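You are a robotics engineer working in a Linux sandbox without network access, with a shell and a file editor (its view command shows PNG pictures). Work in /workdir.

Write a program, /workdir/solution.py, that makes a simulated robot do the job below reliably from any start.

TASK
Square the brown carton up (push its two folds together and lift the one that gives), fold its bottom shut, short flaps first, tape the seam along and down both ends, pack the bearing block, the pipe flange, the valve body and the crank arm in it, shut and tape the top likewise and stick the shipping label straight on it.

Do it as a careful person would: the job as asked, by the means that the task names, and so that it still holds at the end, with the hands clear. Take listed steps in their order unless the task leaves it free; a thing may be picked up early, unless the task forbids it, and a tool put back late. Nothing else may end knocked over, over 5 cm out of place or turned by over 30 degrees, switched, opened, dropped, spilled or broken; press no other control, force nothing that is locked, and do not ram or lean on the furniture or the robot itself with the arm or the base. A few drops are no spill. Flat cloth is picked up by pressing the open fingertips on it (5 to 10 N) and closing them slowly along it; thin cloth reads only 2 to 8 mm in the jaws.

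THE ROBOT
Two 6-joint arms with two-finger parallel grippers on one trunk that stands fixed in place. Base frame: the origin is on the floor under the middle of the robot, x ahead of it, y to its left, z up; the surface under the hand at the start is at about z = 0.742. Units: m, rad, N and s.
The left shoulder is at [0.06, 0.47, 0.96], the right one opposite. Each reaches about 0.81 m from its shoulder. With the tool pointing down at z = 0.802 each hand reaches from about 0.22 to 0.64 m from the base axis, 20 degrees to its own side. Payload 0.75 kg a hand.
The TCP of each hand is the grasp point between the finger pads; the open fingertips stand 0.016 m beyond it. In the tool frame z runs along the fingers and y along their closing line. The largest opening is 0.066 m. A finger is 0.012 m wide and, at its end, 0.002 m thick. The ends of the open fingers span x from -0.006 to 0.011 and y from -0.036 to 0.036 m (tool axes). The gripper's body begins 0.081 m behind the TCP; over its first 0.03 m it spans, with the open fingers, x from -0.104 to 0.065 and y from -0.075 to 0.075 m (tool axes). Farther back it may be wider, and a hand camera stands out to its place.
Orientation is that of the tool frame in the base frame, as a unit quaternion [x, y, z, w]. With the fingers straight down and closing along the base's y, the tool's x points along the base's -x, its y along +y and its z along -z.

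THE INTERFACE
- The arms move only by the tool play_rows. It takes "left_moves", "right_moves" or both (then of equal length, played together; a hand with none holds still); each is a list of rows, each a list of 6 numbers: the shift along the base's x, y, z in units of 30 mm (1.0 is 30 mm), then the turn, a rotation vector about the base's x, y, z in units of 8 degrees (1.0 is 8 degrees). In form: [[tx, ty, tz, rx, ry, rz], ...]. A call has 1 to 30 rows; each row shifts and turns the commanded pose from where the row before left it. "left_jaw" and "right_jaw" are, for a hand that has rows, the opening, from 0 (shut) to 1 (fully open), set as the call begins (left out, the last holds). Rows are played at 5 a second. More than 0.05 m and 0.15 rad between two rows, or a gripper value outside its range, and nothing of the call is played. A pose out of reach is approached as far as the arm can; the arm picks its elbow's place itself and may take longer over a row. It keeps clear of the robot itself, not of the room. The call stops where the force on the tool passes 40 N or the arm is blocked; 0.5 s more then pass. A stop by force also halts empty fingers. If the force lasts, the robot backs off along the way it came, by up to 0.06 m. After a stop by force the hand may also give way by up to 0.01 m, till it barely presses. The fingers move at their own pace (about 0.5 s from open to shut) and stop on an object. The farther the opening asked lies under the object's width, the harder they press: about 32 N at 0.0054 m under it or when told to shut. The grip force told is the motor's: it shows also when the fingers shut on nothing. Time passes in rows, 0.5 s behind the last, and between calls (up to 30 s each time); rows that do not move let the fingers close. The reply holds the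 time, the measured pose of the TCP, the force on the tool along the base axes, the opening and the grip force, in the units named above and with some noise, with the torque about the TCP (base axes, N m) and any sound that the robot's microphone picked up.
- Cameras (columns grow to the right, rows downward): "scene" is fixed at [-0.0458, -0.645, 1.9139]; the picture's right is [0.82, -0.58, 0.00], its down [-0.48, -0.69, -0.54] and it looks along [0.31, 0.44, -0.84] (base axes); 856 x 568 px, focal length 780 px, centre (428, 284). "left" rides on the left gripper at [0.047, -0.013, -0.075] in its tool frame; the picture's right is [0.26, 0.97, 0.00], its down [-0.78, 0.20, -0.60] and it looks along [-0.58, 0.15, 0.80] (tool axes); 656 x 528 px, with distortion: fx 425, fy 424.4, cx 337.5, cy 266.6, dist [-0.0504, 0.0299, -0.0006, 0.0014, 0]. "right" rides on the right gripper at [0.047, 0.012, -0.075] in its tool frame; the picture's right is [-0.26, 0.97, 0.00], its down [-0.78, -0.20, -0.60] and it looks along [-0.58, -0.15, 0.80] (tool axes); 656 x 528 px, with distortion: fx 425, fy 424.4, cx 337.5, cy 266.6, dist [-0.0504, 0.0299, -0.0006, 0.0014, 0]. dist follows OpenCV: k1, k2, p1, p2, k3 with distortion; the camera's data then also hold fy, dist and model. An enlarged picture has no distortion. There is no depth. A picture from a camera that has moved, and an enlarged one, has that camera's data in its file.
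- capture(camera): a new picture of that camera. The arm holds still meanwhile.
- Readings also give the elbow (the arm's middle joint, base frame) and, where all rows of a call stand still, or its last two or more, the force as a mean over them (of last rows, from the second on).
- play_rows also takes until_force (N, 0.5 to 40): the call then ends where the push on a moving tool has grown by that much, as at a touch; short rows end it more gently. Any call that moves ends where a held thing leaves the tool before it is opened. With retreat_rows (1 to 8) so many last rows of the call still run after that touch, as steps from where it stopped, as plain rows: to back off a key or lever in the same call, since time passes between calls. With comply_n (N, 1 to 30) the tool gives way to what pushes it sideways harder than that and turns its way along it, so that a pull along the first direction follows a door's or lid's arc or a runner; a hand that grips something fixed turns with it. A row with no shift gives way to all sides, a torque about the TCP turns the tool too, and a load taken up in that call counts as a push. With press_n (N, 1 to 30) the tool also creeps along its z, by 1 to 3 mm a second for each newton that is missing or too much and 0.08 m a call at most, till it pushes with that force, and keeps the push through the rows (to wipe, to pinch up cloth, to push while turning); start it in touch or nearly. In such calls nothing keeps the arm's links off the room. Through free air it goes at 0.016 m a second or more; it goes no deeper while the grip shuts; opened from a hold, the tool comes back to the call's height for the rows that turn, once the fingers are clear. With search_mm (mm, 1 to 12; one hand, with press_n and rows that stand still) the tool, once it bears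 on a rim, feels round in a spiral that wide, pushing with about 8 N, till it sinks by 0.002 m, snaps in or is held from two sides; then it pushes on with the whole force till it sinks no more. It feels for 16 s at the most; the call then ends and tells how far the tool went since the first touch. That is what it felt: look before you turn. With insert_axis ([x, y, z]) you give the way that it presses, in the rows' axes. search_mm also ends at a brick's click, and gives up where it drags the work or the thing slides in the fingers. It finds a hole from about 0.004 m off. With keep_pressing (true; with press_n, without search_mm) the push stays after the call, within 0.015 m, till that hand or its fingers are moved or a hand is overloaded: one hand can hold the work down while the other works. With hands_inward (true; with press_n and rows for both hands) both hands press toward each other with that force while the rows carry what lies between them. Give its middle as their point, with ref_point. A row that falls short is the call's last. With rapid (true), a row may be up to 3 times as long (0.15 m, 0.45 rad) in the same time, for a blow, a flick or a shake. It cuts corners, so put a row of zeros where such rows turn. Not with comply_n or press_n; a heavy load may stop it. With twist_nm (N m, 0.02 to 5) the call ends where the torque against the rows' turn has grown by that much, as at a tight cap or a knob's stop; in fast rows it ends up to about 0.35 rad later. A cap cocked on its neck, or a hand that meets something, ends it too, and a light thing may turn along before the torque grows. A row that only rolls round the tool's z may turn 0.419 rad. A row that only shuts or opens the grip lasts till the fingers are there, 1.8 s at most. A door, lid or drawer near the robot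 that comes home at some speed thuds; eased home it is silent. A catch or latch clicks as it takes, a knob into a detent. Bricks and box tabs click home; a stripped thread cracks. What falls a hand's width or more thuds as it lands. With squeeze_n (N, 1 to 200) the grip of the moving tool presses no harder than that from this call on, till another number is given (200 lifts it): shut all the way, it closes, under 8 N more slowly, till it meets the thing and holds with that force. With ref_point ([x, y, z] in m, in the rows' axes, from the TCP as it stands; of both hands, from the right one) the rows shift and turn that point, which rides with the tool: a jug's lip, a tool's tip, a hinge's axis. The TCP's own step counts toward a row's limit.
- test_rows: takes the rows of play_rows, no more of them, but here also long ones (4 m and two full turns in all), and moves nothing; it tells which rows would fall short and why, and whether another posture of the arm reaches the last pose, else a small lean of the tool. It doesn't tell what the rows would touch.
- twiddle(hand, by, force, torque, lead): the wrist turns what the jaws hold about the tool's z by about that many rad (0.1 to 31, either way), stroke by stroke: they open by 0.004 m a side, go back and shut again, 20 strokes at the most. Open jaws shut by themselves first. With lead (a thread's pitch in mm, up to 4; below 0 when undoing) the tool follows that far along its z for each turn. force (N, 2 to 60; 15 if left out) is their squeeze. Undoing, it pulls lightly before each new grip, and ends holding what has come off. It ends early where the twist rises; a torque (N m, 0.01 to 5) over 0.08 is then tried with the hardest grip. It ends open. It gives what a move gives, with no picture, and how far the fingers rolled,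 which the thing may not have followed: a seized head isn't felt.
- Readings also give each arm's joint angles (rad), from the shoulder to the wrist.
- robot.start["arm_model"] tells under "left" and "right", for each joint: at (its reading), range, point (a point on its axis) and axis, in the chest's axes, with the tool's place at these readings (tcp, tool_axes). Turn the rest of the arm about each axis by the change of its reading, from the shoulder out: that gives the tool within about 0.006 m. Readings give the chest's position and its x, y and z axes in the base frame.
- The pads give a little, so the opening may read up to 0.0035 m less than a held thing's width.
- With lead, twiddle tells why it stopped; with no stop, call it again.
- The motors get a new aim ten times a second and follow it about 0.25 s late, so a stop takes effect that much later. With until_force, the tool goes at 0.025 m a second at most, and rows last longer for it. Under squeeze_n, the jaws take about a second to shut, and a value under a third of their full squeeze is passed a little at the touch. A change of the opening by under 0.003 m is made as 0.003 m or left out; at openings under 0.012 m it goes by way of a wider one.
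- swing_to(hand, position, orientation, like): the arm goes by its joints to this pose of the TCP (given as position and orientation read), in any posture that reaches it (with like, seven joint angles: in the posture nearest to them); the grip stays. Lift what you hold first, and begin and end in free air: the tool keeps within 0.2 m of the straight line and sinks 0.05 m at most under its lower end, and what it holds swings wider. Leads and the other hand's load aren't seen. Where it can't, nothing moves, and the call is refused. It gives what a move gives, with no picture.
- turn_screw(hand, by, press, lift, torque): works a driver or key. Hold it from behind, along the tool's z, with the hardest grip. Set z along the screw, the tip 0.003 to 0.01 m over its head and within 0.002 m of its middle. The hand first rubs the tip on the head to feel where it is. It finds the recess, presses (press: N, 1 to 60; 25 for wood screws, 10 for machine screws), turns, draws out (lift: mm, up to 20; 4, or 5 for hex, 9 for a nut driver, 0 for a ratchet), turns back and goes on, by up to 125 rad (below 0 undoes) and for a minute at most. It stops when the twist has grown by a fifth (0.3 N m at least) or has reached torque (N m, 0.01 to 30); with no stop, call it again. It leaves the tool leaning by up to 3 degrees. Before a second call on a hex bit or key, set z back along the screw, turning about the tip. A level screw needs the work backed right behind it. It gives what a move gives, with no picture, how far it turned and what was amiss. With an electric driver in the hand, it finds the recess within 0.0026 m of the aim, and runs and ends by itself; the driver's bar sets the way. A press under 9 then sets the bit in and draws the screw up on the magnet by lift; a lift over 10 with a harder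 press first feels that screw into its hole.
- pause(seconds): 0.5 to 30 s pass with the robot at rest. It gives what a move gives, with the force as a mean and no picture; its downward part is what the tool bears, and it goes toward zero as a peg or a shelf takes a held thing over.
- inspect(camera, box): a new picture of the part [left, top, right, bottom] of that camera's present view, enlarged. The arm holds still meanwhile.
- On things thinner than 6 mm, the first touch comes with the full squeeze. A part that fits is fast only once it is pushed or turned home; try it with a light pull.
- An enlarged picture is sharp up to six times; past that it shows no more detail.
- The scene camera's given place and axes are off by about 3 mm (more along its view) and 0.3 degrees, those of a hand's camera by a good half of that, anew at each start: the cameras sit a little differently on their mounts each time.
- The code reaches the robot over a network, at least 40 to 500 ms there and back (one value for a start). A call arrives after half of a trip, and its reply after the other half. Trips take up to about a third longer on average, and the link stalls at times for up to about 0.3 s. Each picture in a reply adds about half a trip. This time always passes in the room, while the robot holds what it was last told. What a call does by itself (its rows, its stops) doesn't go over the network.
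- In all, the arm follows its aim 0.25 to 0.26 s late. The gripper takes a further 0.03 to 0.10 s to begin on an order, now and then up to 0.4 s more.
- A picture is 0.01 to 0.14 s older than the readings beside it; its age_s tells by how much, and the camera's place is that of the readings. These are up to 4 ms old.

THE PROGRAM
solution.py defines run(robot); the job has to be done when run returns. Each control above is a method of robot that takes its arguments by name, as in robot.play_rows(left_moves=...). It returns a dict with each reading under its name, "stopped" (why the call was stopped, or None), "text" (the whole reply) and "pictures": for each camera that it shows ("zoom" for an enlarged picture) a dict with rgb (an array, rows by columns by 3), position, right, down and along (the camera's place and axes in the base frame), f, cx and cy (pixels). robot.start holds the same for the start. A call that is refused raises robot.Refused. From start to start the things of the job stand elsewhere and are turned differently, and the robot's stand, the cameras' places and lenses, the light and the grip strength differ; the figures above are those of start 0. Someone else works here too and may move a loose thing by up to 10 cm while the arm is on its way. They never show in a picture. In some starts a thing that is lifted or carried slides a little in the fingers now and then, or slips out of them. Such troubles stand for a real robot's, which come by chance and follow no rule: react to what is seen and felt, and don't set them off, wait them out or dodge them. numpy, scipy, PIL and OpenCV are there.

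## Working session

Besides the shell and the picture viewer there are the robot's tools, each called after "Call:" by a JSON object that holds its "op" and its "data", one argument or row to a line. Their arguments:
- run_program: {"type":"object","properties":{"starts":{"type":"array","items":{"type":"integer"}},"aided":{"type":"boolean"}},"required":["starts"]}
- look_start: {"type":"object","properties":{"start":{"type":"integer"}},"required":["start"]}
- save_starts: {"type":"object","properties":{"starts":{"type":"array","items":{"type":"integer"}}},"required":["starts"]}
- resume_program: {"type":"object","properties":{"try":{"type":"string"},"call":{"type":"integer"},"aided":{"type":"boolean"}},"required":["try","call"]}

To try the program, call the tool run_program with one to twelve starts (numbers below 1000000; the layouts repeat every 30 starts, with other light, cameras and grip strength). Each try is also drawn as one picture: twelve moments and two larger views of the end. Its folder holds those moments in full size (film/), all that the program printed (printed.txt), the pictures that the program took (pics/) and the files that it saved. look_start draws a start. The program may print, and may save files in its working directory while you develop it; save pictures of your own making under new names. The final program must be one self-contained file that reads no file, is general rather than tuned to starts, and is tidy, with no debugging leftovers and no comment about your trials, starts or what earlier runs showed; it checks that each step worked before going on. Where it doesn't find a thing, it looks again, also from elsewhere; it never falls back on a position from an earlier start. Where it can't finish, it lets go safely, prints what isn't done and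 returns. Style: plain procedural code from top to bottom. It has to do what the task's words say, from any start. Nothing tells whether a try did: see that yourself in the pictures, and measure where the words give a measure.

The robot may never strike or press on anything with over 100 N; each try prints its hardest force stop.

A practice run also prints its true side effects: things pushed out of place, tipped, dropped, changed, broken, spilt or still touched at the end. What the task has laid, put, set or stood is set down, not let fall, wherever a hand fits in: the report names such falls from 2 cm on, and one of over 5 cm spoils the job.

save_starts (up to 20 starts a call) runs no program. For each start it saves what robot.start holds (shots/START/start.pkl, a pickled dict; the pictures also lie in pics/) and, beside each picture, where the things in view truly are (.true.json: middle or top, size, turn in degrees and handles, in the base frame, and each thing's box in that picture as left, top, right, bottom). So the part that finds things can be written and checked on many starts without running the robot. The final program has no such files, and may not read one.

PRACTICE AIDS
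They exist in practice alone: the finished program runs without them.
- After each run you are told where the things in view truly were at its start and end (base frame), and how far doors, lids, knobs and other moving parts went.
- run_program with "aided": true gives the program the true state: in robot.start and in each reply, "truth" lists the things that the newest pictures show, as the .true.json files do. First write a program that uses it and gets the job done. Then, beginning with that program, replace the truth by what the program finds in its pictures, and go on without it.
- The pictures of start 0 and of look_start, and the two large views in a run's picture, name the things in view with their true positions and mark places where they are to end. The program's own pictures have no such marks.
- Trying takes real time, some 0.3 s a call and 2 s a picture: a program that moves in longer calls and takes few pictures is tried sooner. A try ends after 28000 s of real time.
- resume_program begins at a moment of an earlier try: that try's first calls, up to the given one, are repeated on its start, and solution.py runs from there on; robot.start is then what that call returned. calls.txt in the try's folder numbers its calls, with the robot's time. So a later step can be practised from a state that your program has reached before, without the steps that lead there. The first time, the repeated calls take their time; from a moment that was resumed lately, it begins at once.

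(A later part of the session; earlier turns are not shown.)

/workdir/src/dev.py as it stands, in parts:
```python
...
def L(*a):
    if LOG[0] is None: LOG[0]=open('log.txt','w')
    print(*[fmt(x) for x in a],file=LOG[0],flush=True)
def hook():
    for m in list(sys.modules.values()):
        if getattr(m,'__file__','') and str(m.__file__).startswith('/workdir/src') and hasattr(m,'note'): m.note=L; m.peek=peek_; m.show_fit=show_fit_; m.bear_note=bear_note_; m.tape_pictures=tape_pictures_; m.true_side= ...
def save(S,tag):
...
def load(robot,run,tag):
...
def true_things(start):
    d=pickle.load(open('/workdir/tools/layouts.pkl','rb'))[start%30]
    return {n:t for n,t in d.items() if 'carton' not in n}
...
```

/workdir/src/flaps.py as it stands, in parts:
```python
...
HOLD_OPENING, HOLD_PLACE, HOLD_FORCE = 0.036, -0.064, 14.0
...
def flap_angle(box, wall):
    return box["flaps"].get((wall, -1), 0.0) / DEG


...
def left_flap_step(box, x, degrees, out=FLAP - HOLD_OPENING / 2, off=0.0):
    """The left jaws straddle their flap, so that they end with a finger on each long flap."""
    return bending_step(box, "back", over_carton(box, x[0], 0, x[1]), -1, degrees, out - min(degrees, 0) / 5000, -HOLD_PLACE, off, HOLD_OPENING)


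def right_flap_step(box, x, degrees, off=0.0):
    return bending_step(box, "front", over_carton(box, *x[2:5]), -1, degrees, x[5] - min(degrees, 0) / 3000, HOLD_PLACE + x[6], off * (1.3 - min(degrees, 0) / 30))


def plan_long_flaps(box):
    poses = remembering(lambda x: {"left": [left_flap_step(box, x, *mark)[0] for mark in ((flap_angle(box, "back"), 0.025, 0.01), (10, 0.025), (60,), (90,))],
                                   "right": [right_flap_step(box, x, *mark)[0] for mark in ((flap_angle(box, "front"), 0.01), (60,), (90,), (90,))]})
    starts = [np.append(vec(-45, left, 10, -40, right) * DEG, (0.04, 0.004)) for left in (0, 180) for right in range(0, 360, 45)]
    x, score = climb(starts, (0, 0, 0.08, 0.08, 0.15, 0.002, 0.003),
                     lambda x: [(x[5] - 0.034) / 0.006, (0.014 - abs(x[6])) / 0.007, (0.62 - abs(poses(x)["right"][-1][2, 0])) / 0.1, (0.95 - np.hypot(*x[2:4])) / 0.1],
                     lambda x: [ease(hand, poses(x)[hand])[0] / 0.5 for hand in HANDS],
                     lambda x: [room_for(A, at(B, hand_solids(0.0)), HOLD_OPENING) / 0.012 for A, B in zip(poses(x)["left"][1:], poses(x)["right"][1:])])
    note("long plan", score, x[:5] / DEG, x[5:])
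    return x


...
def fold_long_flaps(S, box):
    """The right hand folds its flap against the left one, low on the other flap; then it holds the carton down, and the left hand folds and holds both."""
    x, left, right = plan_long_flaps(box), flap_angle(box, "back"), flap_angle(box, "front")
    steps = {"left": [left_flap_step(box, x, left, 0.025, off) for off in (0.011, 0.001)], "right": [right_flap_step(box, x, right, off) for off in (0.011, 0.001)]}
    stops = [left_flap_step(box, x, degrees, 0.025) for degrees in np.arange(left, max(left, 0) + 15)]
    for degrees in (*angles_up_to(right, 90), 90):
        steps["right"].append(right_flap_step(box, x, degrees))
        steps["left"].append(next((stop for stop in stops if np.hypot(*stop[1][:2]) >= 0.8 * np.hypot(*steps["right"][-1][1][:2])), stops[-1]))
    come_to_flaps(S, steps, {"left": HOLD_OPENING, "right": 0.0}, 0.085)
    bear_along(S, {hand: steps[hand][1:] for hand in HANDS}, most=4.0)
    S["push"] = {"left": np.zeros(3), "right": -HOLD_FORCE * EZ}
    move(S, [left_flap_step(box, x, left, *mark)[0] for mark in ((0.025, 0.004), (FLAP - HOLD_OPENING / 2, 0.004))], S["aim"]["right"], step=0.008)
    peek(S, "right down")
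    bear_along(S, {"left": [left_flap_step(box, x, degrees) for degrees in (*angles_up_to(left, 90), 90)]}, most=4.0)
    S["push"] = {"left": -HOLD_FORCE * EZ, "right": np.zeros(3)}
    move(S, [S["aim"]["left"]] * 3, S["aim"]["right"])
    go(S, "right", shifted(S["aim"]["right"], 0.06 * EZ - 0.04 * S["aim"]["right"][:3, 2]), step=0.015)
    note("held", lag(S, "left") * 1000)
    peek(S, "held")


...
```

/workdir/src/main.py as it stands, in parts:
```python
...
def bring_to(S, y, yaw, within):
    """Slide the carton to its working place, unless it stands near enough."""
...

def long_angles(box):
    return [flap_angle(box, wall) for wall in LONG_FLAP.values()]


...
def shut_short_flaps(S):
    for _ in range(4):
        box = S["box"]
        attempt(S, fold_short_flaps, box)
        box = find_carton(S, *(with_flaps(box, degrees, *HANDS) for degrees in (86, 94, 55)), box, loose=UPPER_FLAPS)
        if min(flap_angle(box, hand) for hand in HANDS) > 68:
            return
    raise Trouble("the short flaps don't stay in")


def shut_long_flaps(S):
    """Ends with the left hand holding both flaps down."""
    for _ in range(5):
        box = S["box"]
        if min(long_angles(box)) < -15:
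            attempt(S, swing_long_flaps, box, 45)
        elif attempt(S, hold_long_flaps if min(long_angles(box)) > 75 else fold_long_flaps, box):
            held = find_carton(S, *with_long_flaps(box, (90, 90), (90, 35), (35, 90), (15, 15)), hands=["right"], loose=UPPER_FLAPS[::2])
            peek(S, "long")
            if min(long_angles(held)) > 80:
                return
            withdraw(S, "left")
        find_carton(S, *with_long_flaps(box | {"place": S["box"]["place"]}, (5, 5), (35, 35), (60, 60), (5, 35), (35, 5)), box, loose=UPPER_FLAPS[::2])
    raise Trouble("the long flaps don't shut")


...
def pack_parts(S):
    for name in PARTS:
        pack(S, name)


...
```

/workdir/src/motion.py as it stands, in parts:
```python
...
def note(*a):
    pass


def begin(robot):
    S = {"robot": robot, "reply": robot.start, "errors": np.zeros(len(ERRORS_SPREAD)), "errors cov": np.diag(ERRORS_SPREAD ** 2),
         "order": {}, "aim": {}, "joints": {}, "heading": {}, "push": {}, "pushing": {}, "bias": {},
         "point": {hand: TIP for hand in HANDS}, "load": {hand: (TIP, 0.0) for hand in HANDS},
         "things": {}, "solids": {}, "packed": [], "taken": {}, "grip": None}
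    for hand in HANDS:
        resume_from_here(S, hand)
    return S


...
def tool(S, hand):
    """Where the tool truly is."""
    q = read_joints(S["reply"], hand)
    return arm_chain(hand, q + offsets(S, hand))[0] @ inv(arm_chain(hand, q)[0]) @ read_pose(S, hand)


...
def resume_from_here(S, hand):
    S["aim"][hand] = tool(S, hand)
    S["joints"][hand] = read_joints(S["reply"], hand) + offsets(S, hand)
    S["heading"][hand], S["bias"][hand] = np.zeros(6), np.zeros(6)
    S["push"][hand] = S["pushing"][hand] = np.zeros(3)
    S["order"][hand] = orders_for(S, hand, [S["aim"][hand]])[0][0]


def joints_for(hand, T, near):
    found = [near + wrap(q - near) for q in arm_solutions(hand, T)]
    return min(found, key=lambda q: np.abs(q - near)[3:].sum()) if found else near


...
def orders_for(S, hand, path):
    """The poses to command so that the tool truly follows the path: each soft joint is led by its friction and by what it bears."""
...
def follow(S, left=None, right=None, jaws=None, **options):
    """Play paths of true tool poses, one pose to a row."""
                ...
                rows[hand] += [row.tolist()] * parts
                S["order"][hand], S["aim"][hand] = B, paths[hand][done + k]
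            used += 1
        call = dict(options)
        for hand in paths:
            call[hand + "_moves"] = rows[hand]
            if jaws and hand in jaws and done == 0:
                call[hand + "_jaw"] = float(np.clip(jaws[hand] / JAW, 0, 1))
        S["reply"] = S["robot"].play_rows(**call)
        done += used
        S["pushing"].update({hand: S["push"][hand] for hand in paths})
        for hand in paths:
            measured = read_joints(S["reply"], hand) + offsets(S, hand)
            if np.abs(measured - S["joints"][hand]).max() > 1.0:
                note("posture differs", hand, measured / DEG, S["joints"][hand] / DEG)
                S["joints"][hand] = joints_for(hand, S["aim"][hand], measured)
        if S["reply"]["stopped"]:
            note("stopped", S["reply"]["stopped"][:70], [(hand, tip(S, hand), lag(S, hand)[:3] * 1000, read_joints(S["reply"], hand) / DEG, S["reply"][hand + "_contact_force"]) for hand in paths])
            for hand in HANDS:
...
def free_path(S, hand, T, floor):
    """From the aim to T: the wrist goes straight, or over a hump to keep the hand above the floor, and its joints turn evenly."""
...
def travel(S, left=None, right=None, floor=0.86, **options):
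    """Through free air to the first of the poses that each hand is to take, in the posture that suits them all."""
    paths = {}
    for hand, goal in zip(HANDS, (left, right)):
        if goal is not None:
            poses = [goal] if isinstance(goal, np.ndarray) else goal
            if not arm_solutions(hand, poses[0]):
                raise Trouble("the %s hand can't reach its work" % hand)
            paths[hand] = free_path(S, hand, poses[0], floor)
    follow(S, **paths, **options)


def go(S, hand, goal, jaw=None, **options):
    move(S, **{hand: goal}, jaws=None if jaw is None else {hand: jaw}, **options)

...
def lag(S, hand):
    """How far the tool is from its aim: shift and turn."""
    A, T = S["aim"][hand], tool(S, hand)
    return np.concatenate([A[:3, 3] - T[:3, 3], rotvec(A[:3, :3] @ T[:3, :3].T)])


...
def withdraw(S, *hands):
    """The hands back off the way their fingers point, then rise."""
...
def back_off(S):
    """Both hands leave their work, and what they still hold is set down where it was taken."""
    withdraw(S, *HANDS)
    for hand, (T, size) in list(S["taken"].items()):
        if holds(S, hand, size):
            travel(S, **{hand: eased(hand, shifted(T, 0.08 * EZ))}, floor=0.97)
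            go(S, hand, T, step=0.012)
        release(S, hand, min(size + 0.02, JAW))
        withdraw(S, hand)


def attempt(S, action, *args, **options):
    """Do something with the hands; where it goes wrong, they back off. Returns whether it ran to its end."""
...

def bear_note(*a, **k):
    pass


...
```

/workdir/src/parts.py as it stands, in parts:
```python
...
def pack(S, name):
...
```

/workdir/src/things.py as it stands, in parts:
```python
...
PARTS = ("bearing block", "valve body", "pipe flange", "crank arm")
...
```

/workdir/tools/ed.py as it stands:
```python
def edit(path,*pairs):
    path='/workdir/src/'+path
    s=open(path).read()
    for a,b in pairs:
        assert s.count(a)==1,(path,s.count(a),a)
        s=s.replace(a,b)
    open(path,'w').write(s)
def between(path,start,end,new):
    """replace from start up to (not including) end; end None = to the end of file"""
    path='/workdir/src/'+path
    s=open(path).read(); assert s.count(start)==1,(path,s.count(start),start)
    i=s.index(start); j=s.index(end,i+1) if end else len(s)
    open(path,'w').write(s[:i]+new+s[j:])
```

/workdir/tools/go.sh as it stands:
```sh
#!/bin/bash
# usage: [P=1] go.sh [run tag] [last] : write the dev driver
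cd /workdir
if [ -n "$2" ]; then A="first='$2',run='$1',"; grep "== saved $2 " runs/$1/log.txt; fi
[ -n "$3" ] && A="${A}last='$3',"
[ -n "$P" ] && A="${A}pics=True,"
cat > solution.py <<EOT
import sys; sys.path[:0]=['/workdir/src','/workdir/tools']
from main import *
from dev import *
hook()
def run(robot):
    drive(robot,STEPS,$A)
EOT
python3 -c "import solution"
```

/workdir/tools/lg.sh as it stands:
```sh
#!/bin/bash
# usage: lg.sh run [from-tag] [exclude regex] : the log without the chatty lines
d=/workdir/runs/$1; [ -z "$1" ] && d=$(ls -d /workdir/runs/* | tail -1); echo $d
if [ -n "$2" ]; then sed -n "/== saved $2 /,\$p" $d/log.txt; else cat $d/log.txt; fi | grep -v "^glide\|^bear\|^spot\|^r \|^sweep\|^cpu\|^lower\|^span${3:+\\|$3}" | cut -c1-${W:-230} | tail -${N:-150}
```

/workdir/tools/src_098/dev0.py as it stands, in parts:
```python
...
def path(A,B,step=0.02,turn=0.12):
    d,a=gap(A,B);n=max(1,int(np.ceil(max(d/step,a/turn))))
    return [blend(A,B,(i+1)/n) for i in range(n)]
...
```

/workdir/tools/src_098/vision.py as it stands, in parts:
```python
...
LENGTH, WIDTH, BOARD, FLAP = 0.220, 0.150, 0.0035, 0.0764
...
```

```bash
cd /workdir; cat > /tmp/e.py <<'EOF'
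import sys; sys.path.insert(0,'/workdir/tools')
from ed import *
edit('motion.py',
('''def joints_for(hand, T, near):''','''def anchor(S, hand):
    """In free air, put the arm's command back on the aim; a stop or a pose out of reach leaves it in an unknown place."""
    S["bias"][hand] = np.zeros(6)
    T, q, _ = orders_for(S, hand, [S["aim"][hand]])[0]
    before = lag(S, hand)
    try:
        S["reply"] = S["robot"].swing_to(hand=hand, position=T[:3, 3].tolist(), orientation=Rotation.from_matrix(T[:3, :3]).as_quat().tolist(),
                                         like=np.insert(q, 2, 0.0).tolist())
        S["order"][hand] = T
    except S["robot"].Refused as refusal:
        print(refusal)
    note("anchor", hand, np.round(before * vec(1000, 1000, 1000, 57, 57, 57)), np.round(lag(S, hand) * vec(1000, 1000, 1000, 57, 57, 57)), S["reply"]["stopped"])


def joints_for(hand, T, near):'''),
('''            paths[hand] = free_path(S, hand, poses[0], floor)
    follow(S, **paths, **options)
''','''            paths[hand] = free_path(S, hand, poses[0], floor)
    follow(S, **paths, **options)
    for hand in paths:
        if np.any(np.divide(gap(S["aim"][hand], tool(S, hand)), (0.025, 0.14)) > 1):
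            anchor(S, hand)
'''),
('''    withdraw(S, *HANDS)
    for hand, (T, size) in list(S["taken"].items()):''','''    withdraw(S, *HANDS)
    for hand in HANDS:
        anchor(S, hand)
    for hand, (T, size) in list(S["taken"].items()):'''),
('''        S["reply"] = S["robot"].play_rows(**call)
''','''        S["reply"] = S["robot"].play_rows(**call)
        odd_note(S)
'''),
('''def bear_note(*a, **k):''','''def odd_note(*a, **k):
    pass


def bear_note(*a, **k):'''))
edit('survey.py',('''        resume_from_here(S, hand)
    return x''','''        resume_from_here(S, hand)
        anchor(S, hand)
    return x'''))
edit('dev.py',('m.bear_note=bear_note_;','m.bear_note=bear_note_; m.odd_note=odd_note_;'))
open('/workdir/src/dev.py','a').write('''
def odd_note_(S):
    for l in S['reply']['text'].split('\\n'):
        if l.strip() and not l.startswith(('t:','left_','right_','chest','truth','heard: rip','heard: snap')): L('odd',l[:200])
''')
edit('flaps.py',
('''def right_flap_step(box, x, degrees, off=0.0):''','''def low_on_left_flap(box):
    """The lowest place on the left flap at which the jaws still straddle it."""
    return max(0.025, FLAP - (HOLD_OPENING - 0.008) / np.sin(max(flap_angle(box, "back"), 1) * DEG))


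def right_flap_step(box, x, degrees, off=0.0):'''),
('''((flap_angle(box, "back"), 0.025, 0.01), (10, 0.025), (60,), (90,))]''','''((flap_angle(box, "back"), low, 0.01), (max(10, flap_angle(box, "back")), low), (60,), (90,))]'''),
('''def plan_long_flaps(box):
''','''def plan_long_flaps(box):
    low = low_on_left_flap(box)
'''),
('''    x, left, right = plan_long_flaps(box), flap_angle(box, "back"), flap_angle(box, "front")
    steps = {"left": [left_flap_step(box, x, left, 0.025, off)''','''    x, left, right, low = plan_long_flaps(box), flap_angle(box, "back"), flap_angle(box, "front"), low_on_left_flap(box)
    steps = {"left": [left_flap_step(box, x, left, low, off)'''),
('''left_flap_step(box, x, degrees, 0.025) for''','''left_flap_step(box, x, degrees, low) for'''),
('''((0.025, 0.004), (FLAP''','''((low, 0.004), (FLAP'''))
edit('main.py',
('''            attempt(S, swing_long_flaps, box, 45)
''','''            attempt(S, swing_long_flaps, box, 32)
'''),
('''    for _ in range(5):
        box = S["box"]
        if min(long_angles(box)) < -15:''','''    for _ in range(5):
        keep_in_reach(S)
        box = S["box"]
        if min(long_angles(box)) < -15:'''),
('''    for _ in range(4):
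        box = S["box"]
        attempt(S, fold_short_flaps, box)''','''    for _ in range(4):
        keep_in_reach(S)
        box = S["box"]
        attempt(S, fold_short_flaps, box)'''),
('''def long_angles(box):''','''def keep_in_reach(S):
    if S["box"]["stance"] == "upright":
        bring_to(S, -0.03, 64, (0.028, 0.03, 9 * DEG))
    else:
        bring_to(S, -0.06, 62, (0.04, 0.04, 13 * DEG))


def long_angles(box):'''),
('''    for name in PARTS:
        pack(S, name)''','''    for name in PARTS:
        keep_in_reach(S)
        pack(S, name)'''))
EOF
python3 /tmp/e.py; tools/go.sh "" ""; cat solution.py
```

```text
import sys; sys.path[:0]=['/workdir/src','/workdir/tools']
from main import *
from dev import *
hook()
def run(robot):
    drive(robot,STEPS,)
```

Call:
{"op": "run_program", "data": {
  "starts": [30,32,33,34],
  "aided": true
}}

```text
start 30: the program ran to its end; ended at 1198 s after 784 calls; force stops 0; side effects: none; picture: runs/100_start30/film.png
truly, at the start (base frame, m): brown carton middle [0.445, 0.017, 0.744], turned -87.0 degrees; bearing block middle [0.39, 0.24, 0.754], turned 95.0 degrees; brown carton inside top [0.401, 0.015, 0.82], turned -87.0 degrees; pipe flange middle [0.354, -0.331, 0.756], turned -84.0 degrees; valve body middle [0.444, 0.35, 0.757], turned -10.0 degrees; crank arm middle [0.36, -0.424, 0.752], turned 10.0 degrees; shipping label middle [0.546, 0.272, 0.815], turned -98.0 degrees; brown carton back bottom flap middle [0.364, -0.137, 0.753], turned to 0.0 degrees (shut 90.0, open 0.0); brown carton left bottom flap middle [0.359, 0.048, 0.75], turned to 0.0 degrees (shut 90.0, open 0.0); brown carton back wall middle [0.453, -0.132, 0.753], turned to 178.0 degrees (shut 90.0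, open 0.0); brown carton left wall middle [0.444, 0.052, 0.75], turned to 2.0 degrees (shut 90.0, open 0.0); brown carton front bottom flap middle [0.357, 0.013, 0.744], turned to 0.0 degrees (shut 90.0, open 0.0); label feeder middle [0.572, 0.268, 0.777], turned -98.0 degrees; brown carton left top flap middle [0.528, 0.057, 0.75], turned to 0.0 degrees (shut 90.0, open 0.0); brown carton back top flap middle [0.542, -0.128, 0.753], turned to 0.0 degrees (shut 90.0, open 0.0); brown carton front top flap middle [0.534, 0.022, 0.744], turned to 0.0 degrees (shut 90.0, open 0.0)
truly, at the end (base frame, m): brown carton middle [0.444, 0.059, 0.794], turned -24.0 degrees; shipping label middle [0.433, 0.023, 0.847], turned -114.0 degrees; label feeder middle [0.572, 0.268, 0.777], turned -98.0 degrees; brown carton back wall middle [0.384, -0.082, 0.794], turned to 91.1 degrees (shut 90.0, open 0.0); brown carton back top flap middle [0.399, -0.048, 0.845], turned to 89.5 degrees (shut 90.0, open 0.0); brown carton left top flap middle [0.347, 0.019, 0.841], turned to 90.0 degrees (shut 90.0, open 0.0); brown carton left wall middle [0.312, 0.034, 0.794], turned to 88.9 degrees (shut 90.0, open 0.0); red tape gun middle [0.595, -0.409, 0.769], turned -13.0 degrees; brown carton front top flap middle [0.428, 0.024, 0.845], turned to 90.3 degrees (shut 90.0, open 0.0); brown carton right top flap middle [0.481, -0.042, 0.841], turned to 90.0 degrees (shut 90.0, open 0.0)
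truly, parts that move: brown carton back bottom flap turns from 90 (shut) to 0 (open) degrees: 0 at the start, -0.2 to 90.5 on the way, 90 at the end; brown carton left bottom flap turns from 90 (shut) to 0 (open) degrees: 0 at the start, 0 to 142.4 on the way, 89.7 at the end; brown carton back wall turns from 90 (shut) to 0 (open) degrees: 178 at the start, 45 to 178 on the way, 91.1 at the end; brown carton left wall turns from 90 (shut) to 0 (open) degrees: 2 at the start, 2 to 135 on the way, 88.9 at the end; brown carton front bottom flap turns from 90 (shut) to 0 (open) degrees: 0 at the start, -0.4 to 90.4 on the way, 90 at the end; brown carton left top flap turns from 90 (shut) to 0 (open) degrees: 0 at the start, 0 to 144.9 on the way, 90 at the end; brown carton back top flap turns from 90 (shut) to 0 (open) degrees: 0 at the start, -79.5 to 90.3 on the way, 89.5 at the end; brown carton front top flap turns from 90 (shut) to 0 (open) degrees: 0 at the start, -83.8 to 90.4 on the way, 90.3 at the end

start 32: the program ran to its end; ended at 1072 s after 649 calls; force stops 0; side effects: none; picture: runs/100_start32/film.png
truly, at the start (base frame, m): brown carton middle [0.43, 0.025, 0.744], turned -90.0 degrees; bearing block middle [0.435, 0.369, 0.754], turned -28.0 degrees; brown carton inside top [0.385, 0.025, 0.82], turned -90.0 degrees; pipe flange middle [0.273, -0.281, 0.757], turned -61.0 degrees; valve body middle [0.286, 0.367, 0.757], turned -24.0 degrees; crank arm middle [0.311, -0.532, 0.752], turned -16.0 degrees; shipping label middle [0.45, 0.26, 0.815], turned -90.0 degrees; brown carton left bottom flap middle [0.345, 0.06, 0.75], turned to 0.0 degrees (shut 90.0, open 0.0); brown carton back bottom flap middle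 [0.341, -0.125, 0.753], turned to 0.0 degrees (shut 90.0, open 0.0); brown carton front bottom flap middle [0.341, 0.025, 0.744], turned to 0.0 degrees (shut 90.0, open 0.0); brown carton left wall middle [0.43, 0.06, 0.75], turned to 2.0 degrees (shut 90.0, open 0.0); label feeder middle [0.476, 0.26, 0.777], turned -90.0 degrees; brown carton back wall middle [0.43, -0.125, 0.753], turned to 178.0 degrees (shut 90.0, open 0.0); brown carton left top flap middle [0.515, 0.06, 0.75], turned to 0.0 degrees (shut 90.0, open 0.0); brown carton back top flap middle [0.519, -0.125, 0.753], turned to 0.0 degrees (shut 90.0, open 0.0); brown carton front top flap middle [0.519, 0.025, 0.744], turned to 0.0 degrees (shut 90.0, open 0.0)
truly, at the end (base frame, m): brown carton middle [0.387, 0.049, 0.794], turned -26.0 degrees; bearing block middle [0.302, -0.023, 0.763], turned 157.0 degrees; brown carton inside top [0.354, -0.02, 0.75], turned -26.0 degrees; pipe flange middle [0.414, -0.02, 0.765], turned -23.0 degrees; valve body middle [0.335, 0.027, 0.766], turned -26.0 degrees; crank arm middle [0.311, -0.532, 0.752], turned -16.0 degrees; shipping label middle [0.45, 0.26, 0.815], turned -90.0 degrees; brown carton back top flap middle [0.315, -0.115, 0.874], turned to -41.6 degrees (shut 90.0, open 0.0); brown carton right top flap middle [0.458, -0.07, 0.879], turned to -0.0 degrees (shut 90.0, open 0.0); brown carton left top flap middle [0.256, 0.027, 0.879], turned to 0.0 degrees (shut 90.0, open 0.0); brown carton back wall middle [0.326, -0.092, 0.794], turned to 92.6 degrees (shut 90.0, open 0.0); brown carton front top flap middle [0.398, 0.073, 0.873], turned to -42.8 degrees (shut 90.0, open 0.0); brown carton right wall middle [0.457, -0.07, 0.794], turned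 to 87.4 degrees (shut 90.0, open 0.0); brown carton left wall middle [0.256, 0.027, 0.794], turned to 87.4 degrees (shut 90.0, open 0.0); brown carton back bottom flap middle [0.343, -0.057, 0.744], turned to 90.0 degrees (shut 90.0, open 0.0); brown carton right bottom flap middle [0.422, -0.055, 0.748], turned to 89.8 degrees (shut 90.0, open 0.0)
truly, parts that move: brown carton left bottom flap turns from 90 (shut) to 0 (open) degrees: 0 at the start, 0 to 145.6 on the way, 89.8 at the end; brown carton back bottom flap turns from 90 (shut) to 0 (open) degrees: 0 at the start, -1.6 to 90.3 on the way, 90 at the end; brown carton front bottom flap turns from 90 (shut) to 0 (open) degrees: 0 at the start, -1.2 to 90.3 on the way, 90.1 at the end; brown carton left wall turns from 90 (shut) to 0 (open) degrees: 2 at the start, 2 to 135 on the way, 87.4 at the end; brown carton back wall turns from 90 (shut) to 0 (open) degrees: 178 at the start, 45 to 178 on the way, 92.6 at the end; brown carton left top flap turns from 90 (shut) to 0 (open) degrees: 0 at the start, 0 to 0 on the way, 0 at the end; brown carton back top flap turns from 90 (shut) to 0 (open) degrees: 0 at the start, -80.8 to 1.3 on the way, -41.6 at the end; brown carton front top flap turns from 90 (shut) to 0 (open) degrees: 0 at the start, -83 to 2.3 on the way, -42.8 at the end
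the crank arm isn't in the jaws
the crank arm isn't in the jaws
the crank arm isn't in the jaws
the crank arm isn't in the jaws
FAILED packed Trouble("the crank arm isn't in the carton")

start 33: the program ran to its end; ended at 793 s after 383 calls; force stops 0; side effects: none; picture: runs/100_start33/film.png
truly, at the start (base frame, m): brown carton middle [0.393, -0.025, 0.744], turned -77.0 degrees; bearing block middle [0.323, 0.351, 0.754], turned 129.0 degrees; brown carton inside top [0.349, -0.035, 0.82], turned -77.0 degrees; pipe flange middle [0.288, -0.272, 0.756], turned -89.0 degrees; valve body middle [0.308, 0.479, 0.757], turned 122.0 degrees; crank arm middle [0.334, -0.504, 0.752], turned 36.0 degrees; shipping label middle [0.45, 0.308, 0.815], turned -100.0 degrees; label feeder middle [0.475, 0.303, 0.777], turned -100.0 degrees; brown carton left wall middle [0.385, 0.009, 0.75], turned to 2.0 degrees (shut 90.0, open 0.0); brown carton left top flap middle [0.468, 0.028, 0.75], turned to 0.0 degrees (shut 90.0, open 0.0); brown carton left bottom flap middle [0.302, -0.01, 0.75], turned to 0.0 degrees (shut 90.0, open 0.0); brown carton front top flap middle [0.479, -0.005, 0.744], turned to 0.0 degrees (shut 90.0, open 0.0); brown carton front bottom flap middle [0.306, -0.045, 0.744], turned to 0.0 degrees (shut 90.0, open 0.0); brown carton back bottom flap middle [0.339, -0.191, 0.753], turned to 0.0 degrees (shut 90.0, open 0.0); brown carton back wall middle [0.426, -0.171, 0.753], turned to 178.0 degrees (shut 90.0, open 0.0); brown carton back top flap middle [0.513, -0.152, 0.753], turned to 0.0 degrees (shut 90.0, open 0.0)
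truly, at the end (base frame, m): brown carton middle [0.402, 0.036, 0.868], turned 146.0 degrees; bearing block middle [0.323, 0.351, 0.754], turned 129.0 degrees; brown carton inside top [0.359, -0.028, 0.913], turned 146.0 degrees; valve body middle [0.308, 0.479, 0.757], turned 122.0 degrees; crank arm middle [0.334, -0.504, 0.752], turned 36.0 degrees; shipping label middle [0.45, 0.308, 0.815], turned -100.0 degrees; brown carton right bottom flap middle [0.294, 0.013, 0.914], turned to 91.6 degrees (shut 90.0, open 0.0); brown carton back bottom flap middle [0.328, -0.063, 0.942], turned to 53.2 degrees (shut 90.0, open 0.0); brown carton front bottom flap middle [0.385, 0.011, 0.942], turned to 52.9 degrees (shut 90.0, open 0.0); brown carton right wall middle [0.263, 0.036, 0.868], turned to 87.4 degrees (shut 90.0, open 0.0); brown carton back wall middle [0.311, -0.088, 0.868], turned to 92.6 degrees (shut 90.0, open 0.0); brown carton left bottom flap middle [0.419, -0.066, 0.916], turned to 88.8 degrees (shut 90.0, open 0.0); brown carton right top flap middle [0.263, 0.036, 0.784], turned to -0.0 degrees (shut 90.0, open 0.0); brown carton left wall middle [0.449, -0.088, 0.868], turned to 87.4 degrees (shut 90.0, open 0.0); brown carton back top flap middle [0.311, -0.088, 0.78], turned to 0.6 degrees (shut 90.0, open 0.0); brown carton front top flap middle [0.401, 0.035, 0.78], turned to 0.8 degrees (shut 90.0, open 0.0)
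truly, parts that move: brown carton left wall turns from 90 (shut) to 0 (open) degrees: 2 at the start, 2 to 135 on the way, 87.4 at the end; brown carton left top flap turns from 90 (shut) to 0 (open) degrees: 0 at the start, 0 to 0 on the way, -0 at the end; brown carton left bottom flap turns from 90 (shut) to 0 (open) degrees: 0 at the start, 0 to 145.2 on the way, 88.8 at the end; brown carton front top flap turns from 90 (shut) to 0 (open) degrees: 0 at the start, 0 to 2.6 on the way, 0.8 at the end; brown carton front bottom flap turns from 90 (shut) to 0 (open) degrees: 0 at the start, -3.6 to 90.3 on the way, 52.9 at the end; brown carton back bottom flap turns from 90 (shut) to 0 (open) degrees: 0 at the start, -4.2 to 90.4 on the way, 53.2 at the end; brown carton back wall turns from 90 (shut) to 0 (open) degrees: 178 at the start, 45 to 178 on the way, 92.6 at the end; brown carton back top flap turns from 90 (shut) to 0 (open) degrees: 0 at the start, -0.2 to 2.5 on the way, 0.6 at the end
the tape gun doesn't stay in the hand
the tape gun doesn't stay in the hand
the tape gun doesn't stay in the hand
FAILED tape1 Trouble("the seam isn't taped from end to end")

start 34: the program ran to its end; ended at 446 s after 241 calls; force stops 0; side effects: none; picture: runs/100_start34/film.png
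truly, at the start (base frame, m): brown carton middle [0.369, 0.056, 0.744], turned -82.0 degrees; bearing block middle [0.286, 0.263, 0.754], turned 142.0 degrees; brown carton inside top [0.325, 0.051, 0.82], turned -82.0 degrees; pipe flange middle [0.251, -0.331, 0.756], turned -84.0 degrees; valve body middle [0.288, 0.428, 0.757], turned 72.0 degrees; crank arm middle [0.245, -0.459, 0.752], turned 70.0 degrees; shipping label middle [0.469, 0.303, 0.815], turned -69.0 degrees; label feeder middle [0.493, 0.312, 0.777], turned -69.0 degrees; brown carton left wall middle [0.365, 0.091, 0.75], turned to 2.0 degrees (shut 90.0, open 0.0); brown carton left top flap middle [0.449, 0.103, 0.75], turned to 0.0 degrees (shut 90.0, open 0.0); brown carton back bottom flap middle [0.301, -0.104, 0.753], turned to 0.0 degrees (shut 90.0, open 0.0); brown carton left bottom flap middle [0.28, 0.08, 0.75], turned to 0.0 degrees (shut 90.0, open 0.0); brown carton front top flap middle [0.457, 0.068, 0.744], turned to 0.0 degrees (shut 90.0, open 0.0); brown carton back wall middle [0.389, -0.092, 0.753], turned to 178.0 degrees (shut 90.0, open 0.0); brown carton front bottom flap middle [0.281, 0.045, 0.744], turned to 0.0 degrees (shut 90.0, open 0.0); brown carton back top flap middle [0.477, -0.08, 0.753], turned to 0.0 degrees (shut 90.0, open 0.0)
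truly, at the end (base frame, m): brown carton middle [0.388, 0.007, 0.868], turned 155.0 degrees; bearing block middle [0.286, 0.263, 0.754], turned 142.0 degrees; brown carton inside top [0.356, -0.063, 0.913], turned 155.0 degrees; valve body middle [0.288, 0.428, 0.757], turned 72.0 degrees; shipping label middle [0.469, 0.303, 0.815], turned -69.0 degrees; brown carton back bottom flap middle [0.319, -0.131, 0.957], turned to -0.9 degrees (shut 90.0, open 0.0); brown carton front bottom flap middle [0.388, 0.008, 0.957], turned to -1.3 degrees (shut 90.0, open 0.0); brown carton right bottom flap middle [0.286, -0.032, 0.917], turned to 86.8 degrees (shut 90.0, open 0.0); brown carton right wall middle [0.252, -0.015, 0.868], turned to 88.2 degrees (shut 90.0, open 0.0); brown carton back wall middle [0.319, -0.131, 0.868], turned to 91.8 degrees (shut 90.0, open 0.0); brown carton left bottom flap middle [0.421, -0.092, 0.915], turned to 91.0 degrees (shut 90.0, open 0.0); brown carton right top flap middle [0.252, -0.015, 0.784], turned to 0.0 degrees (shut 90.0, open 0.0); brown carton left wall middle [0.455, -0.109, 0.868], turned to 88.2 degrees (shut 90.0, open 0.0); brown carton back top flap middle [0.32, -0.13, 0.78], turned to 0.5 degrees (shut 90.0, open 0.0); brown carton front top flap middle [0.387, 0.006, 0.78], turned to 1.3 degrees (shut 90.0, open 0.0); brown carton left top flap middle [0.455, -0.109, 0.784], turned to -0.0 degrees (shut 90.0, open 0.0)
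truly, parts that move: brown carton left wall turns from 90 (shut) to 0 (open) degrees: 2 at the start, 2 to 135 on the way, 88.2 at the end; brown carton left top flap turns from 90 (shut) to 0 (open) degrees: 0 at the start, 0 to 0 on the way, -0 at the end; brown carton back bottom flap turns from 90 (shut) to 0 (open) degrees: 0 at the start, -0.9 to 1.3 on the way, -0.9 at the end; brown carton left bottom flap turns from 90 (shut) to 0 (open) degrees: 0 at the start, 0 to 150.4 on the way, 91 at the end; brown carton front top flap turns from 90 (shut) to 0 (open) degrees: 0 at the start, 0 to 1.3 on the way, 1.3 at the end; brown carton back wall turns from 90 (shut) to 0 (open) degrees: 178 at the start, 45 to 178 on the way, 91.8 at the end; brown carton front bottom flap turns from 90 (shut) to 0 (open) degrees: 0 at the start, -1.5 to 0.1 on the way, -1.3 at the end; brown carton back top flap turns from 90 (shut) to 0 (open) degrees: 0 at the start, -0.3 to 0.8 on the way, 0.5 at the end
FAILED short1 Trouble("the short flaps don't stay in")
```

```bash
cd /workdir; grep -h "^odd\|^anchor" runs/100_*/log.txt | cut -c1-170 | sed 's/[0-9.]\+/N/g' | sort | uniq -c | sort -rn | head -20; grep -h "^anchor" runs/100_*/log.txt | head -14; echo; N=40 W=200 tools/lg.sh 100_start34 up "odd"
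```

```text
   1152 odd right joints allow a turn about the tool's z of: [N, -N]
    846 odd left joints allow a turn about the tool's z of: [N, -N]
     38 odd right joints allow a turn about the tool's z of: [N, N]
     23 odd right hand out of reach, approached as far as the arm can: row N (row N: the arm would meet the robot's body; short by N m and N rad)
      2 anchor right [-N, -N, -N, N, N, -N] [-N, -N, -N, N, N, -N] None
      1 anchor right [N, N, N, N, N, N] [N, N, N, N, N, N] None
      1 anchor right [N, N, N, N, N, N] [N, -N, -N, N, N, N] None
      1 anchor right [N, N, N, N, N, N] [-N, N, N, N, -N, -N] None
      1 anchor right [N, N, N, N, N, N] [-N, -N, -N, -N, N, N] None
      1 anchor right [N, -N, -N, -N, -N, N] [N, -N, -N, -N, -N, N] None
      1 anchor right [-N, N, N, N, N, N] [-N, N, -N, N, N, N] None
      1 anchor right [-N, N, -N, -N, N, N] [-N, N, -N, N, N, N] None
      1 anchor right [-N, N, -N, -N, N, N] [-N, N, -N, N, N, -N] None
      1 anchor right [-N, N, -N, -N, N, -N] [-N, N, -N, N, N, -N] None
      1 anchor right [-N, -N, N, -N, -N, N] [-N, N, N, -N, -N, N] None
      1 anchor left [N, N, N, N, N, N] [N, N, N, N, -N, -N] None
      1 anchor left [N, N, N, N, N, N] [N, N, -N, N, N, N] None
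      1 anchor left [N, N, N, N, N, N] [N, N, -N, N, N, -N] None
      1 anchor left [N, N, N, N, N, N] [N, -N, -N, N, N, N] None
      1 anchor left [N, N, -N, N, -N, -N] [N, -N, -N, N, N, -N] None
anchor left [0.0, 0.0, 0.0, 0.0, 0.0, 0.0] [0.0, 0.0, -0.0, 0.0, 0.0, -0.0] None
anchor right [0.0, 0.0, 0.0, 0.0, 0.0, 0.0] [-0.0, -0.0, -0.0, -0.0, 0.0, 0.0] None
anchor left [-0.0, -2.0, -1.0, -0.0, -0.0, -0.0] [-0.0, -2.0, -1.0, -0.0, 0.0, -0.0] None
anchor right [-3.0, -2.0, 1.0, -0.0, -0.0, 0.0] [-2.0, 0.0, 1.0, -0.0, -0.0, 0.0] None
anchor left [0.0, 0.0, 0.0, 0.0, 0.0, 0.0] [0.0, 0.0, -0.0, 0.0, 0.0, 0.0] None
anchor right [0.0, 0.0, 0.0, 0.0, 0.0, 0.0] [0.0, -0.0, -0.0, 0.0, 0.0, 0.0] None
anchor left [-1.0, -0.0, 1.0, 0.0, -0.0, -1.0] [-1.0, -1.0, -0.0, 0.0, 0.0, -1.0] None
anchor right [-1.0, -1.0, -22.0, 0.0, 0.0, -0.0] [-4.0, -0.0, -7.0, 0.0, 2.0, -0.0] None
anchor left [0.0, -1.0, -1.0, 0.0, 0.0, -0.0] [0.0, -1.0, -1.0, 0.0, 0.0, -0.0] None
anchor right [-1.0, 4.0, -29.0, -0.0, 0.0, 0.0] [-4.0, 1.0, -8.0, 0.0, 1.0, -0.0] None
anchor left [-2.0, 0.0, -1.0, 0.0, 0.0, -1.0] [-1.0, 0.0, -3.0, 0.0, 1.0, -0.0] None
anchor right [-2.0, -0.0, -28.0, 0.0, 0.0, -0.0] [-5.0, -0.0, -7.0, 0.0, 1.0, -0.0] None
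anchor left [3.0, 0.0, -1.0, 0.0, -0.0, -0.0] [1.0, -0.0, -2.0, 0.0, 0.0, -0.0] None
anchor right [-1.0, 2.0, -17.0, -0.0, 0.0, -1.0] [-4.0, 0.0, -7.0, 0.0, 1.0, -1.0] None

/workdir/runs/100_start34
== saved up call 128 t 237.9
short plan 0.6073 [-25.5615, 2.8336, 287.787, 0.6166, 12.186, 266.7572, 10.0564, 1.0052, 275.1914, -1.6408, 13.1757, 276.0077] [0.0276, 0.0347]
above [0.392, 0.005, 0.868] 153.0 90 lw=89
start [0.392, 0.005, 0.868] 153.0 90 lw=89
bent [0.385, 0.009, 0.868] 153.0 90 lbf=143 lw=92 rbf=139
reached [[0.0275, 0.0253, 0.0241], [-0.0275, 0.0248, 0.0232]]
free [0.385, 0.008, 0.868] 153.0 90 lbf=86 lw=92 rbf=85
carton is bottom up [0.3609, -0.0578] [63.6, 91.8, 0.6, 57.5, -1.8, 54.4] 0.87
short plan 0.598 [-28.4282, 6.5984, 99.4363, 0.3433, -8.7802, 92.6744, -5.1997, -6.8018, 91.281, -1.1344, -8.3015, 87.3027] [-0.0167, 0.0338]
above [0.385, 0.008, 0.868] 153.0 90 lbf=86 lw=92 rbf=85
start [0.385, 0.008, 0.868] 153.0 90 lbf=86 lw=92 rbf=85
bent [0.386, 0.006, 0.868] 154.0 90 lbf=150 lw=91 rbf=142
reached [[-0.0148, 0.0231, 0.0222], [0.0146, 0.0263, 0.0176]]
free [0.386, 0.007, 0.868] 154.0 90 lbf=91 lw=90 rbf=87
carton is bottom up [0.3614, -0.0585] [64.5, 90.5, 0.6, 59.8, -1.7, 53.6] 0.87
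short plan 0.6843 [-24.1574, 13.1473, 264.4431, 1.3433, 11.1048, 266.4624, 4.9679, 0.4329, 272.668, -1.7606, 12.54, 275.5925] [0.0258, 0.034]
above [0.386, 0.007, 0.868] 154.0 90 lbf=91 lw=90 rbf=87
start [0.386, 0.007, 0.868] 154.0 90 lbf=91 lw=90 rbf=87
bent [0.386, 0.007, 0.868] 154.0 90 lbf=143 lw=90 rbf=142
reached [[0.0277, 0.0241, 0.0233], [-0.0251, 0.0235, 0.0217]]
free [0.387, 0.007, 0.868] 155.0 90 lbf=91 lw=90 rbf=87
carton is bottom up [0.3609, -0.0591] [65.0, 89.7, 0.7, 62.1, -2.0, 52.6] 0.87
short plan 0.6833 [-25.5426, 6.9782, 283.233, 1.4072, 12.1438, 265.5965, 8.0044, 2.3172, 274.6099, -1.4466, 12.7137, 275.302] [0.0309, 0.0337]
above [0.387, 0.007, 0.868] 155.0 90 lbf=91 lw=90 rbf=87
start [0.387, 0.007, 0.868] 155.0 90 lbf=91 lw=90 rbf=87
bent [0.387, 0.006, 0.868] 155.0 90 lbf=144 lw=89 rbf=140
reached [[0.0323, 0.0234, 0.0238], [-0.0298, 0.0241, 0.0214]]
free [0.388, 0.007, 0.868] 155.0 90 lbf=91 lw=88 rbf=87
carton is bottom up [0.3611, -0.0584] [65.7, 88.2, 1.1, 65.6, -2.0, 51.2] 0.88
!! FAILED short1 Trouble("the short flaps don't stay in") 
FAILED [0.388, 0.007, 0.868] 155.0 90 lbf=91 lw=88 rbf=87
```

```bash
cd /workdir; N=28 W=200 tools/lg.sh 100_start33 short1 "odd" | head -30;  grep -n "still there\|spot tape" runs/100_start33/log.txt | head -8; echo; N=22 W=260 tools/lg.sh 100_start32 open "odd"
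```

```text
/workdir/runs/100_start33
still there tape gun 0.9398 [0.0084, 0.0024]
still there tape gun 0.8142 [0.0089, 0.0008]
still there tape gun 0.9325 [0.0084, 0.002]
still there tape gun 0.7926 [0.0084, 0.0008]
!! trouble the tape gun doesn't stay in the hand
anchor left [-3.0, -0.0, 1.0, -0.0, -0.0, -0.0] [1.0, 1.0, 0.0, -1.0, -0.0, 0.0] None
anchor right [-1.0, 0.0, 1.0, 0.0, 0.0, 0.0] [-0.0, 1.0, -0.0, 0.0, 0.0, 0.0] None
carton is bottom up [0.3583, -0.0424] [58.6, 87.7, 55.9, 52.9] 0.84
taped [0.399, 0.019, 0.868] 149.0 90 fbf=53 kbf=53 lbf=89 lw=87 rbf=92
long plan 0.9564 [-45.0, 0.0, 22.058, -36.7416, 192.539] [0.0405, 0.0056]
above [0.399, 0.019, 0.868] 149.0 90 fbf=53 kbf=53 lbf=89 lw=87 rbf=92
start [0.403, 0.023, 0.868] 147.0 90 fbf=65 kbf=53 lbf=89 lw=87 rbf=92
right down [0.403, 0.022, 0.869] 147.0 90 fbf=53 kbf=90 lbf=90 lw=87 rbf=92
held [-0.761, -1.7584, 0.9162, -2.4844, 3.2267, 0.8603]
held [0.403, 0.022, 0.869] 147.0 90 fbf=90 kbf=90 lbf=90 rbf=92
carton is bottom up [0.361, -0.0367] [56.3, 87.6, 92.5, 90.4] 0.84
long [0.403, 0.022, 0.869] 147.0 90 fbf=90 kbf=90 lbf=90 rbf=92
still there tape gun 0.9329 [0.008, 0.0021]
still there tape gun 0.9321 [0.0085, 0.0004]
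still there tape gun 0.9329 [0.0087, 0.0001]
still there tape gun 0.9325 [0.0081, 0.0007]
!! trouble the tape gun doesn't stay in the hand
anchor left [-1.0, -3.0, 4.0, -1.0, -0.0, -0.0] [1.0, -0.0, 2.0, -0.0, 0.0, 0.0] None
anchor right [1.0, -1.0, -1.0, -0.0, -0.0, 0.0] [0.0, -1.0, -2.0, -0.0, -0.0, 0.0] None
carton is bottom up [0.3585, -0.0237] [56.5, 87.5, 54.7, 53.9] 0.84
taped [0.402, 0.036, 0.868] 146.0 90 fbf=53 kbf=53 lbf=89 lw=87 rbf=92
!! FAILED tape1 Trouble("the seam isn't taped from end to end") 
FAILED [0.402, 0.036, 0.868] 146.0 90 fbf=53 kbf=53 lbf=89 lw=87 rbf=92
31:spot tape gun [0.534, -0.34, 0.2496] 0.9344 0.9762
341:spot tape gun [0.5342, -0.3406, 0.2496] 0.8094 1.0
344:still there tape gun 0.9329 [0.0085, 0.0017]
348:spot tape gun [0.5333, -0.341, 0.2496] 0.8018 1.0
352:still there tape gun 0.8011 [0.0088, 0.0015]
356:spot tape gun [0.5331, -0.341, 0.2496] 0.7904 1.0
359:still there tape gun 0.8728 [0.0086, 0.001]
363:spot tape gun [0.535, -0.3409, 0.2496] 0.7866 1.0

/workdir/runs/100_start32
still there crank arm 0.7562 [0.0014, 0.0038]
lifted [1.5201, 0.5428, -25.7934, 0.6341, -2.9583, 6.217] 0.0
!! trouble the crank arm isn't in the jaws
anchor left [0.0, -1.0, -1.0, 0.0, 0.0, -0.0] [0.0, -1.0, -1.0, 0.0, 0.0, -0.0] None
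anchor right [-1.0, 4.0, -29.0, -0.0, 0.0, 0.0] [-4.0, 1.0, -8.0, 0.0, 1.0, -0.0] None
carton is upright [0.359, -0.0207] [64.2, 92.3, -41.9, 1.5, -42.6, 4.9] 0.89
pack plan crank arm 0.9589 [166.677, 5.636] [0.0489, -0.0253] [5.6218, -8.1994, 8.3194] [1.1888, 2.0271, 1.6614, 4.0054, 3.5542, 1.0769] [1.0464, 1.5457] [1.1526, 1.6189, 13.1032]
still there crank arm 0.7862 [0.0017, 0.006]
lifted [3.3588, -0.8322, -26.9658, 1.7312, -3.8599, 4.6303] 0.0
!! trouble the crank arm isn't in the jaws
anchor left [-2.0, 0.0, -1.0, 0.0, 0.0, -1.0] [-1.0, 0.0, -3.0, 0.0, 1.0, -0.0] None
anchor right [-2.0, -0.0, -28.0, 0.0, 0.0, -0.0] [-5.0, -0.0, -7.0, 0.0, 1.0, -0.0] None
carton is upright [0.3591, -0.0207] [64.2, 92.4, -41.8, 1.1, -42.7, 6.3] 0.87
pack plan crank arm 0.9638 [164.6815, 5.0255] [0.0487, -0.0266] [4.8565, -8.5944, 7.8587] [1.157, 2.2413, 1.7141, 3.9227, 3.6607, 1.0857] [1.1276, 1.4884] [1.0743, 1.791, 13.1325]
still there crank arm 0.7469 [0.0013, 0.0034]
lifted [1.6992, 2.1928, -18.0375, 2.9157, -5.7243, -0.1044] 0.0
!! trouble the crank arm isn't in the jaws
anchor left [3.0, 0.0, -1.0, 0.0, -0.0, -0.0] [1.0, -0.0, -2.0, 0.0, 0.0, -0.0] None
anchor right [-1.0, 2.0, -17.0, -0.0, 0.0, -1.0] [-4.0, 0.0, -7.0, 0.0, 1.0, -1.0] None
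carton is upright [0.359, -0.0205] [64.2, 92.1, -42.0, 1.4, -42.7, 6.8] 0.88
!! FAILED packed Trouble("the crank arm isn't in the carton") 
FAILED [0.387, 0.049, 0.794] -26.0 90 ftf=-43 ktf=-42 lw=87
```

```bash
cd /workdir; sed -i "s/'heard: rip','heard: snap'))/'heard: rip','heard: snap','left joints allow','right joints allow'))/" src/dev.py; for s in 30 32 33 34; do echo $s; grep -v "joints allow" runs/100_start$s/log.txt | grep -n -B1 "^odd" | cut -c1-200 | head -14; done; grep "^bear 1[5-7]" runs/100_start34/log.txt | cut -c1-120| head -9; python3 -c "
import pickle
d=pickle.load(open('tools/layouts.pkl','rb'))
print(d[3].get('red tape gun'))
import numpy as np
for n in ('bearing block','valve body','pipe flange','crank arm'):
    print(n,sorted((round(v[n]['centre'][0],2),round(v[n]['centre'][1],2)) for v in (d.values() if isinstance(d,dict) else d) if n in v)[:6])
"; ls runs/100_start33/f_*.png | tail -30 | tr '\n' ' '
```

```text
30
32
59-stand right 0.9912
60:odd right hand out of reach, approached as far as the arm can: row 3 (row 3: the arm would meet the robot's body; short by 0.01 m and 0.0 rad)
61:odd right hand out of reach, approached as far as the arm can: row 1 (row 1: the arm would meet the robot's body; short by 0.007 m and 0.0 rad)
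62:odd right hand out of reach, approached as far as the arm can: row 1 (row 1: the arm would meet the robot's body; short by 0.008 m and 0.0 rad)
63:odd right hand out of reach, approached as far as the arm can: row 1 (row 1: the arm would meet the robot's body; short by 0.008 m and 0.0 rad)
--
337-still there crank arm 0.7484 [0.0017, 0.0046]
338:odd right hand out of reach, approached as far as the arm can: row 2 (row 2: the arm would meet the robot's body; short by 0.009 m and 0.0 rad)
339:odd right hand out of reach, approached as far as the arm can: row 1 (row 1: the arm would meet the robot's body; short by 0.013 m and 0.0 rad)
--
348-still there crank arm 0.7562 [0.0014, 0.0038]
349:odd right hand out of reach, approached as far as the arm can: row 1 (row 1: the arm would meet the robot's body; short by 0.005 m and 0.0 rad)
350:odd right hand out of reach, approached as far as the arm can: row 1 (row 1: the arm would meet the robot's body; short by 0.022 m and 0.017 rad)
351:odd right hand out of reach, approached as far as the arm can: row 1 (row 1: the arm would meet the robot's body; short by 0.022 m and 0.0 rad)
33
59-stand right 0.9859
60:odd right hand out of reach, approached as far as the arm can: row 3 (row 3: the arm would meet the robot's body; short by 0.009 m and 0.0 rad)
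61:odd right hand out of reach, approached as far as the arm can: row 1 (row 1: the arm would meet the robot's body; short by 0.007 m and 0.0 rad)
62:odd right hand out of reach, approached as far as the arm can: row 1 (row 1: the arm would meet the robot's body; short by 0.006 m and 0.0 rad)
63:odd right hand out of reach, approached as far as the arm can: row 1 (row 1: the arm would meet the robot's body; short by 0.006 m and 0.0 rad)
34
48-stand right 0.9494
49:odd right hand out of reach, approached as far as the arm can: row 3 (row 3: the arm would meet the robot's body; short by 0.009 m and 0.0 rad)
50:odd right hand out of reach, approached as far as the arm can: row 1 (row 1: the arm would meet the robot's body; short by 0.007 m and 0.0 rad)
51:odd right hand out of reach, approached as far as the arm can: row 1 (row 1: the arm would meet the robot's body; short by 0.01 m and 0.0 rad)
52:odd right hand out of reach, approached as far as the arm can: row 1 (row 1: the arm would meet the robot's body; short by 0.009 m and 0.0 rad)
bear 15 L -1.7 1.9 -5.9 | 0.7 1.5 -1.2 R 1.7 -1.1 -3.8 | -1.1 0.4 -0.4 [0.385, 0.009, 0.868] 153.0 90 lbf=142 lw=92 rbf=
bear 16 L -1.7 2.2 -6.1 | 0.7 1.4 -1.2 R 1.5 -1.2 -3.9 | -1.0 0.5 -0.3 [0.385, 0.009, 0.868] 153.0 90 lbf=143 lw=92 rbf=
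None
bearing block [(0.25, 0.26), (0.25, 0.29), (0.28, 0.41), (0.29, 0.26), (0.3, 0.28), (0.3, 0.31)]
valve body [(0.25, 0.3), (0.26, 0.48), (0.26, 0.49), (0.28, 0.25), (0.29, 0.34), (0.29, 0.37)]
pipe flange [(0.23, -0.27), (0.24, -0.3), (0.25, -0.41), (0.25, -0.33), (0.27, -0.3), (0.27, -0.3)]
crank arm [(0.23, -0.45), (0.24, -0.46), (0.25, -0.42), (0.26, -0.44), (0.27, -0.44), (0.29, -0.5)]
runs/100_start33/f_012.png runs/100_start33/f_013.png runs/100_start33/f_014.png runs/100_start33/f_015.png runs/100_start33/f_016.png runs/100_start33/f_017.png runs/100_start33/f_018.png runs/100_start33/f_019.png runs/100_start33/f_020.png runs/100_start33/f_021.png runs/100_start33/f_022.png runs/100_start33/f_023.png runs/100_start33/f_024.png runs/100_start33/f_025.png runs/100_start33/f_026.png runs/100_start33/f_027.png runs/100_start33/f_028.png runs/100_start33/f_029.png runs/100_start33/f_030.png runs/100_start33/f_031.png runs/100_start33/f_032.png runs/100_start33/f_033.png runs/100_start33/f_034.png runs/100_start33/f_035.png runs/100_start33/f_036.png runs/100_start33/f_037.png runs/100_start33/f_038.png runs/100_start33/f_039.png runs/100_start33/f_040.png runs/100_start33/f_041.png 
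```

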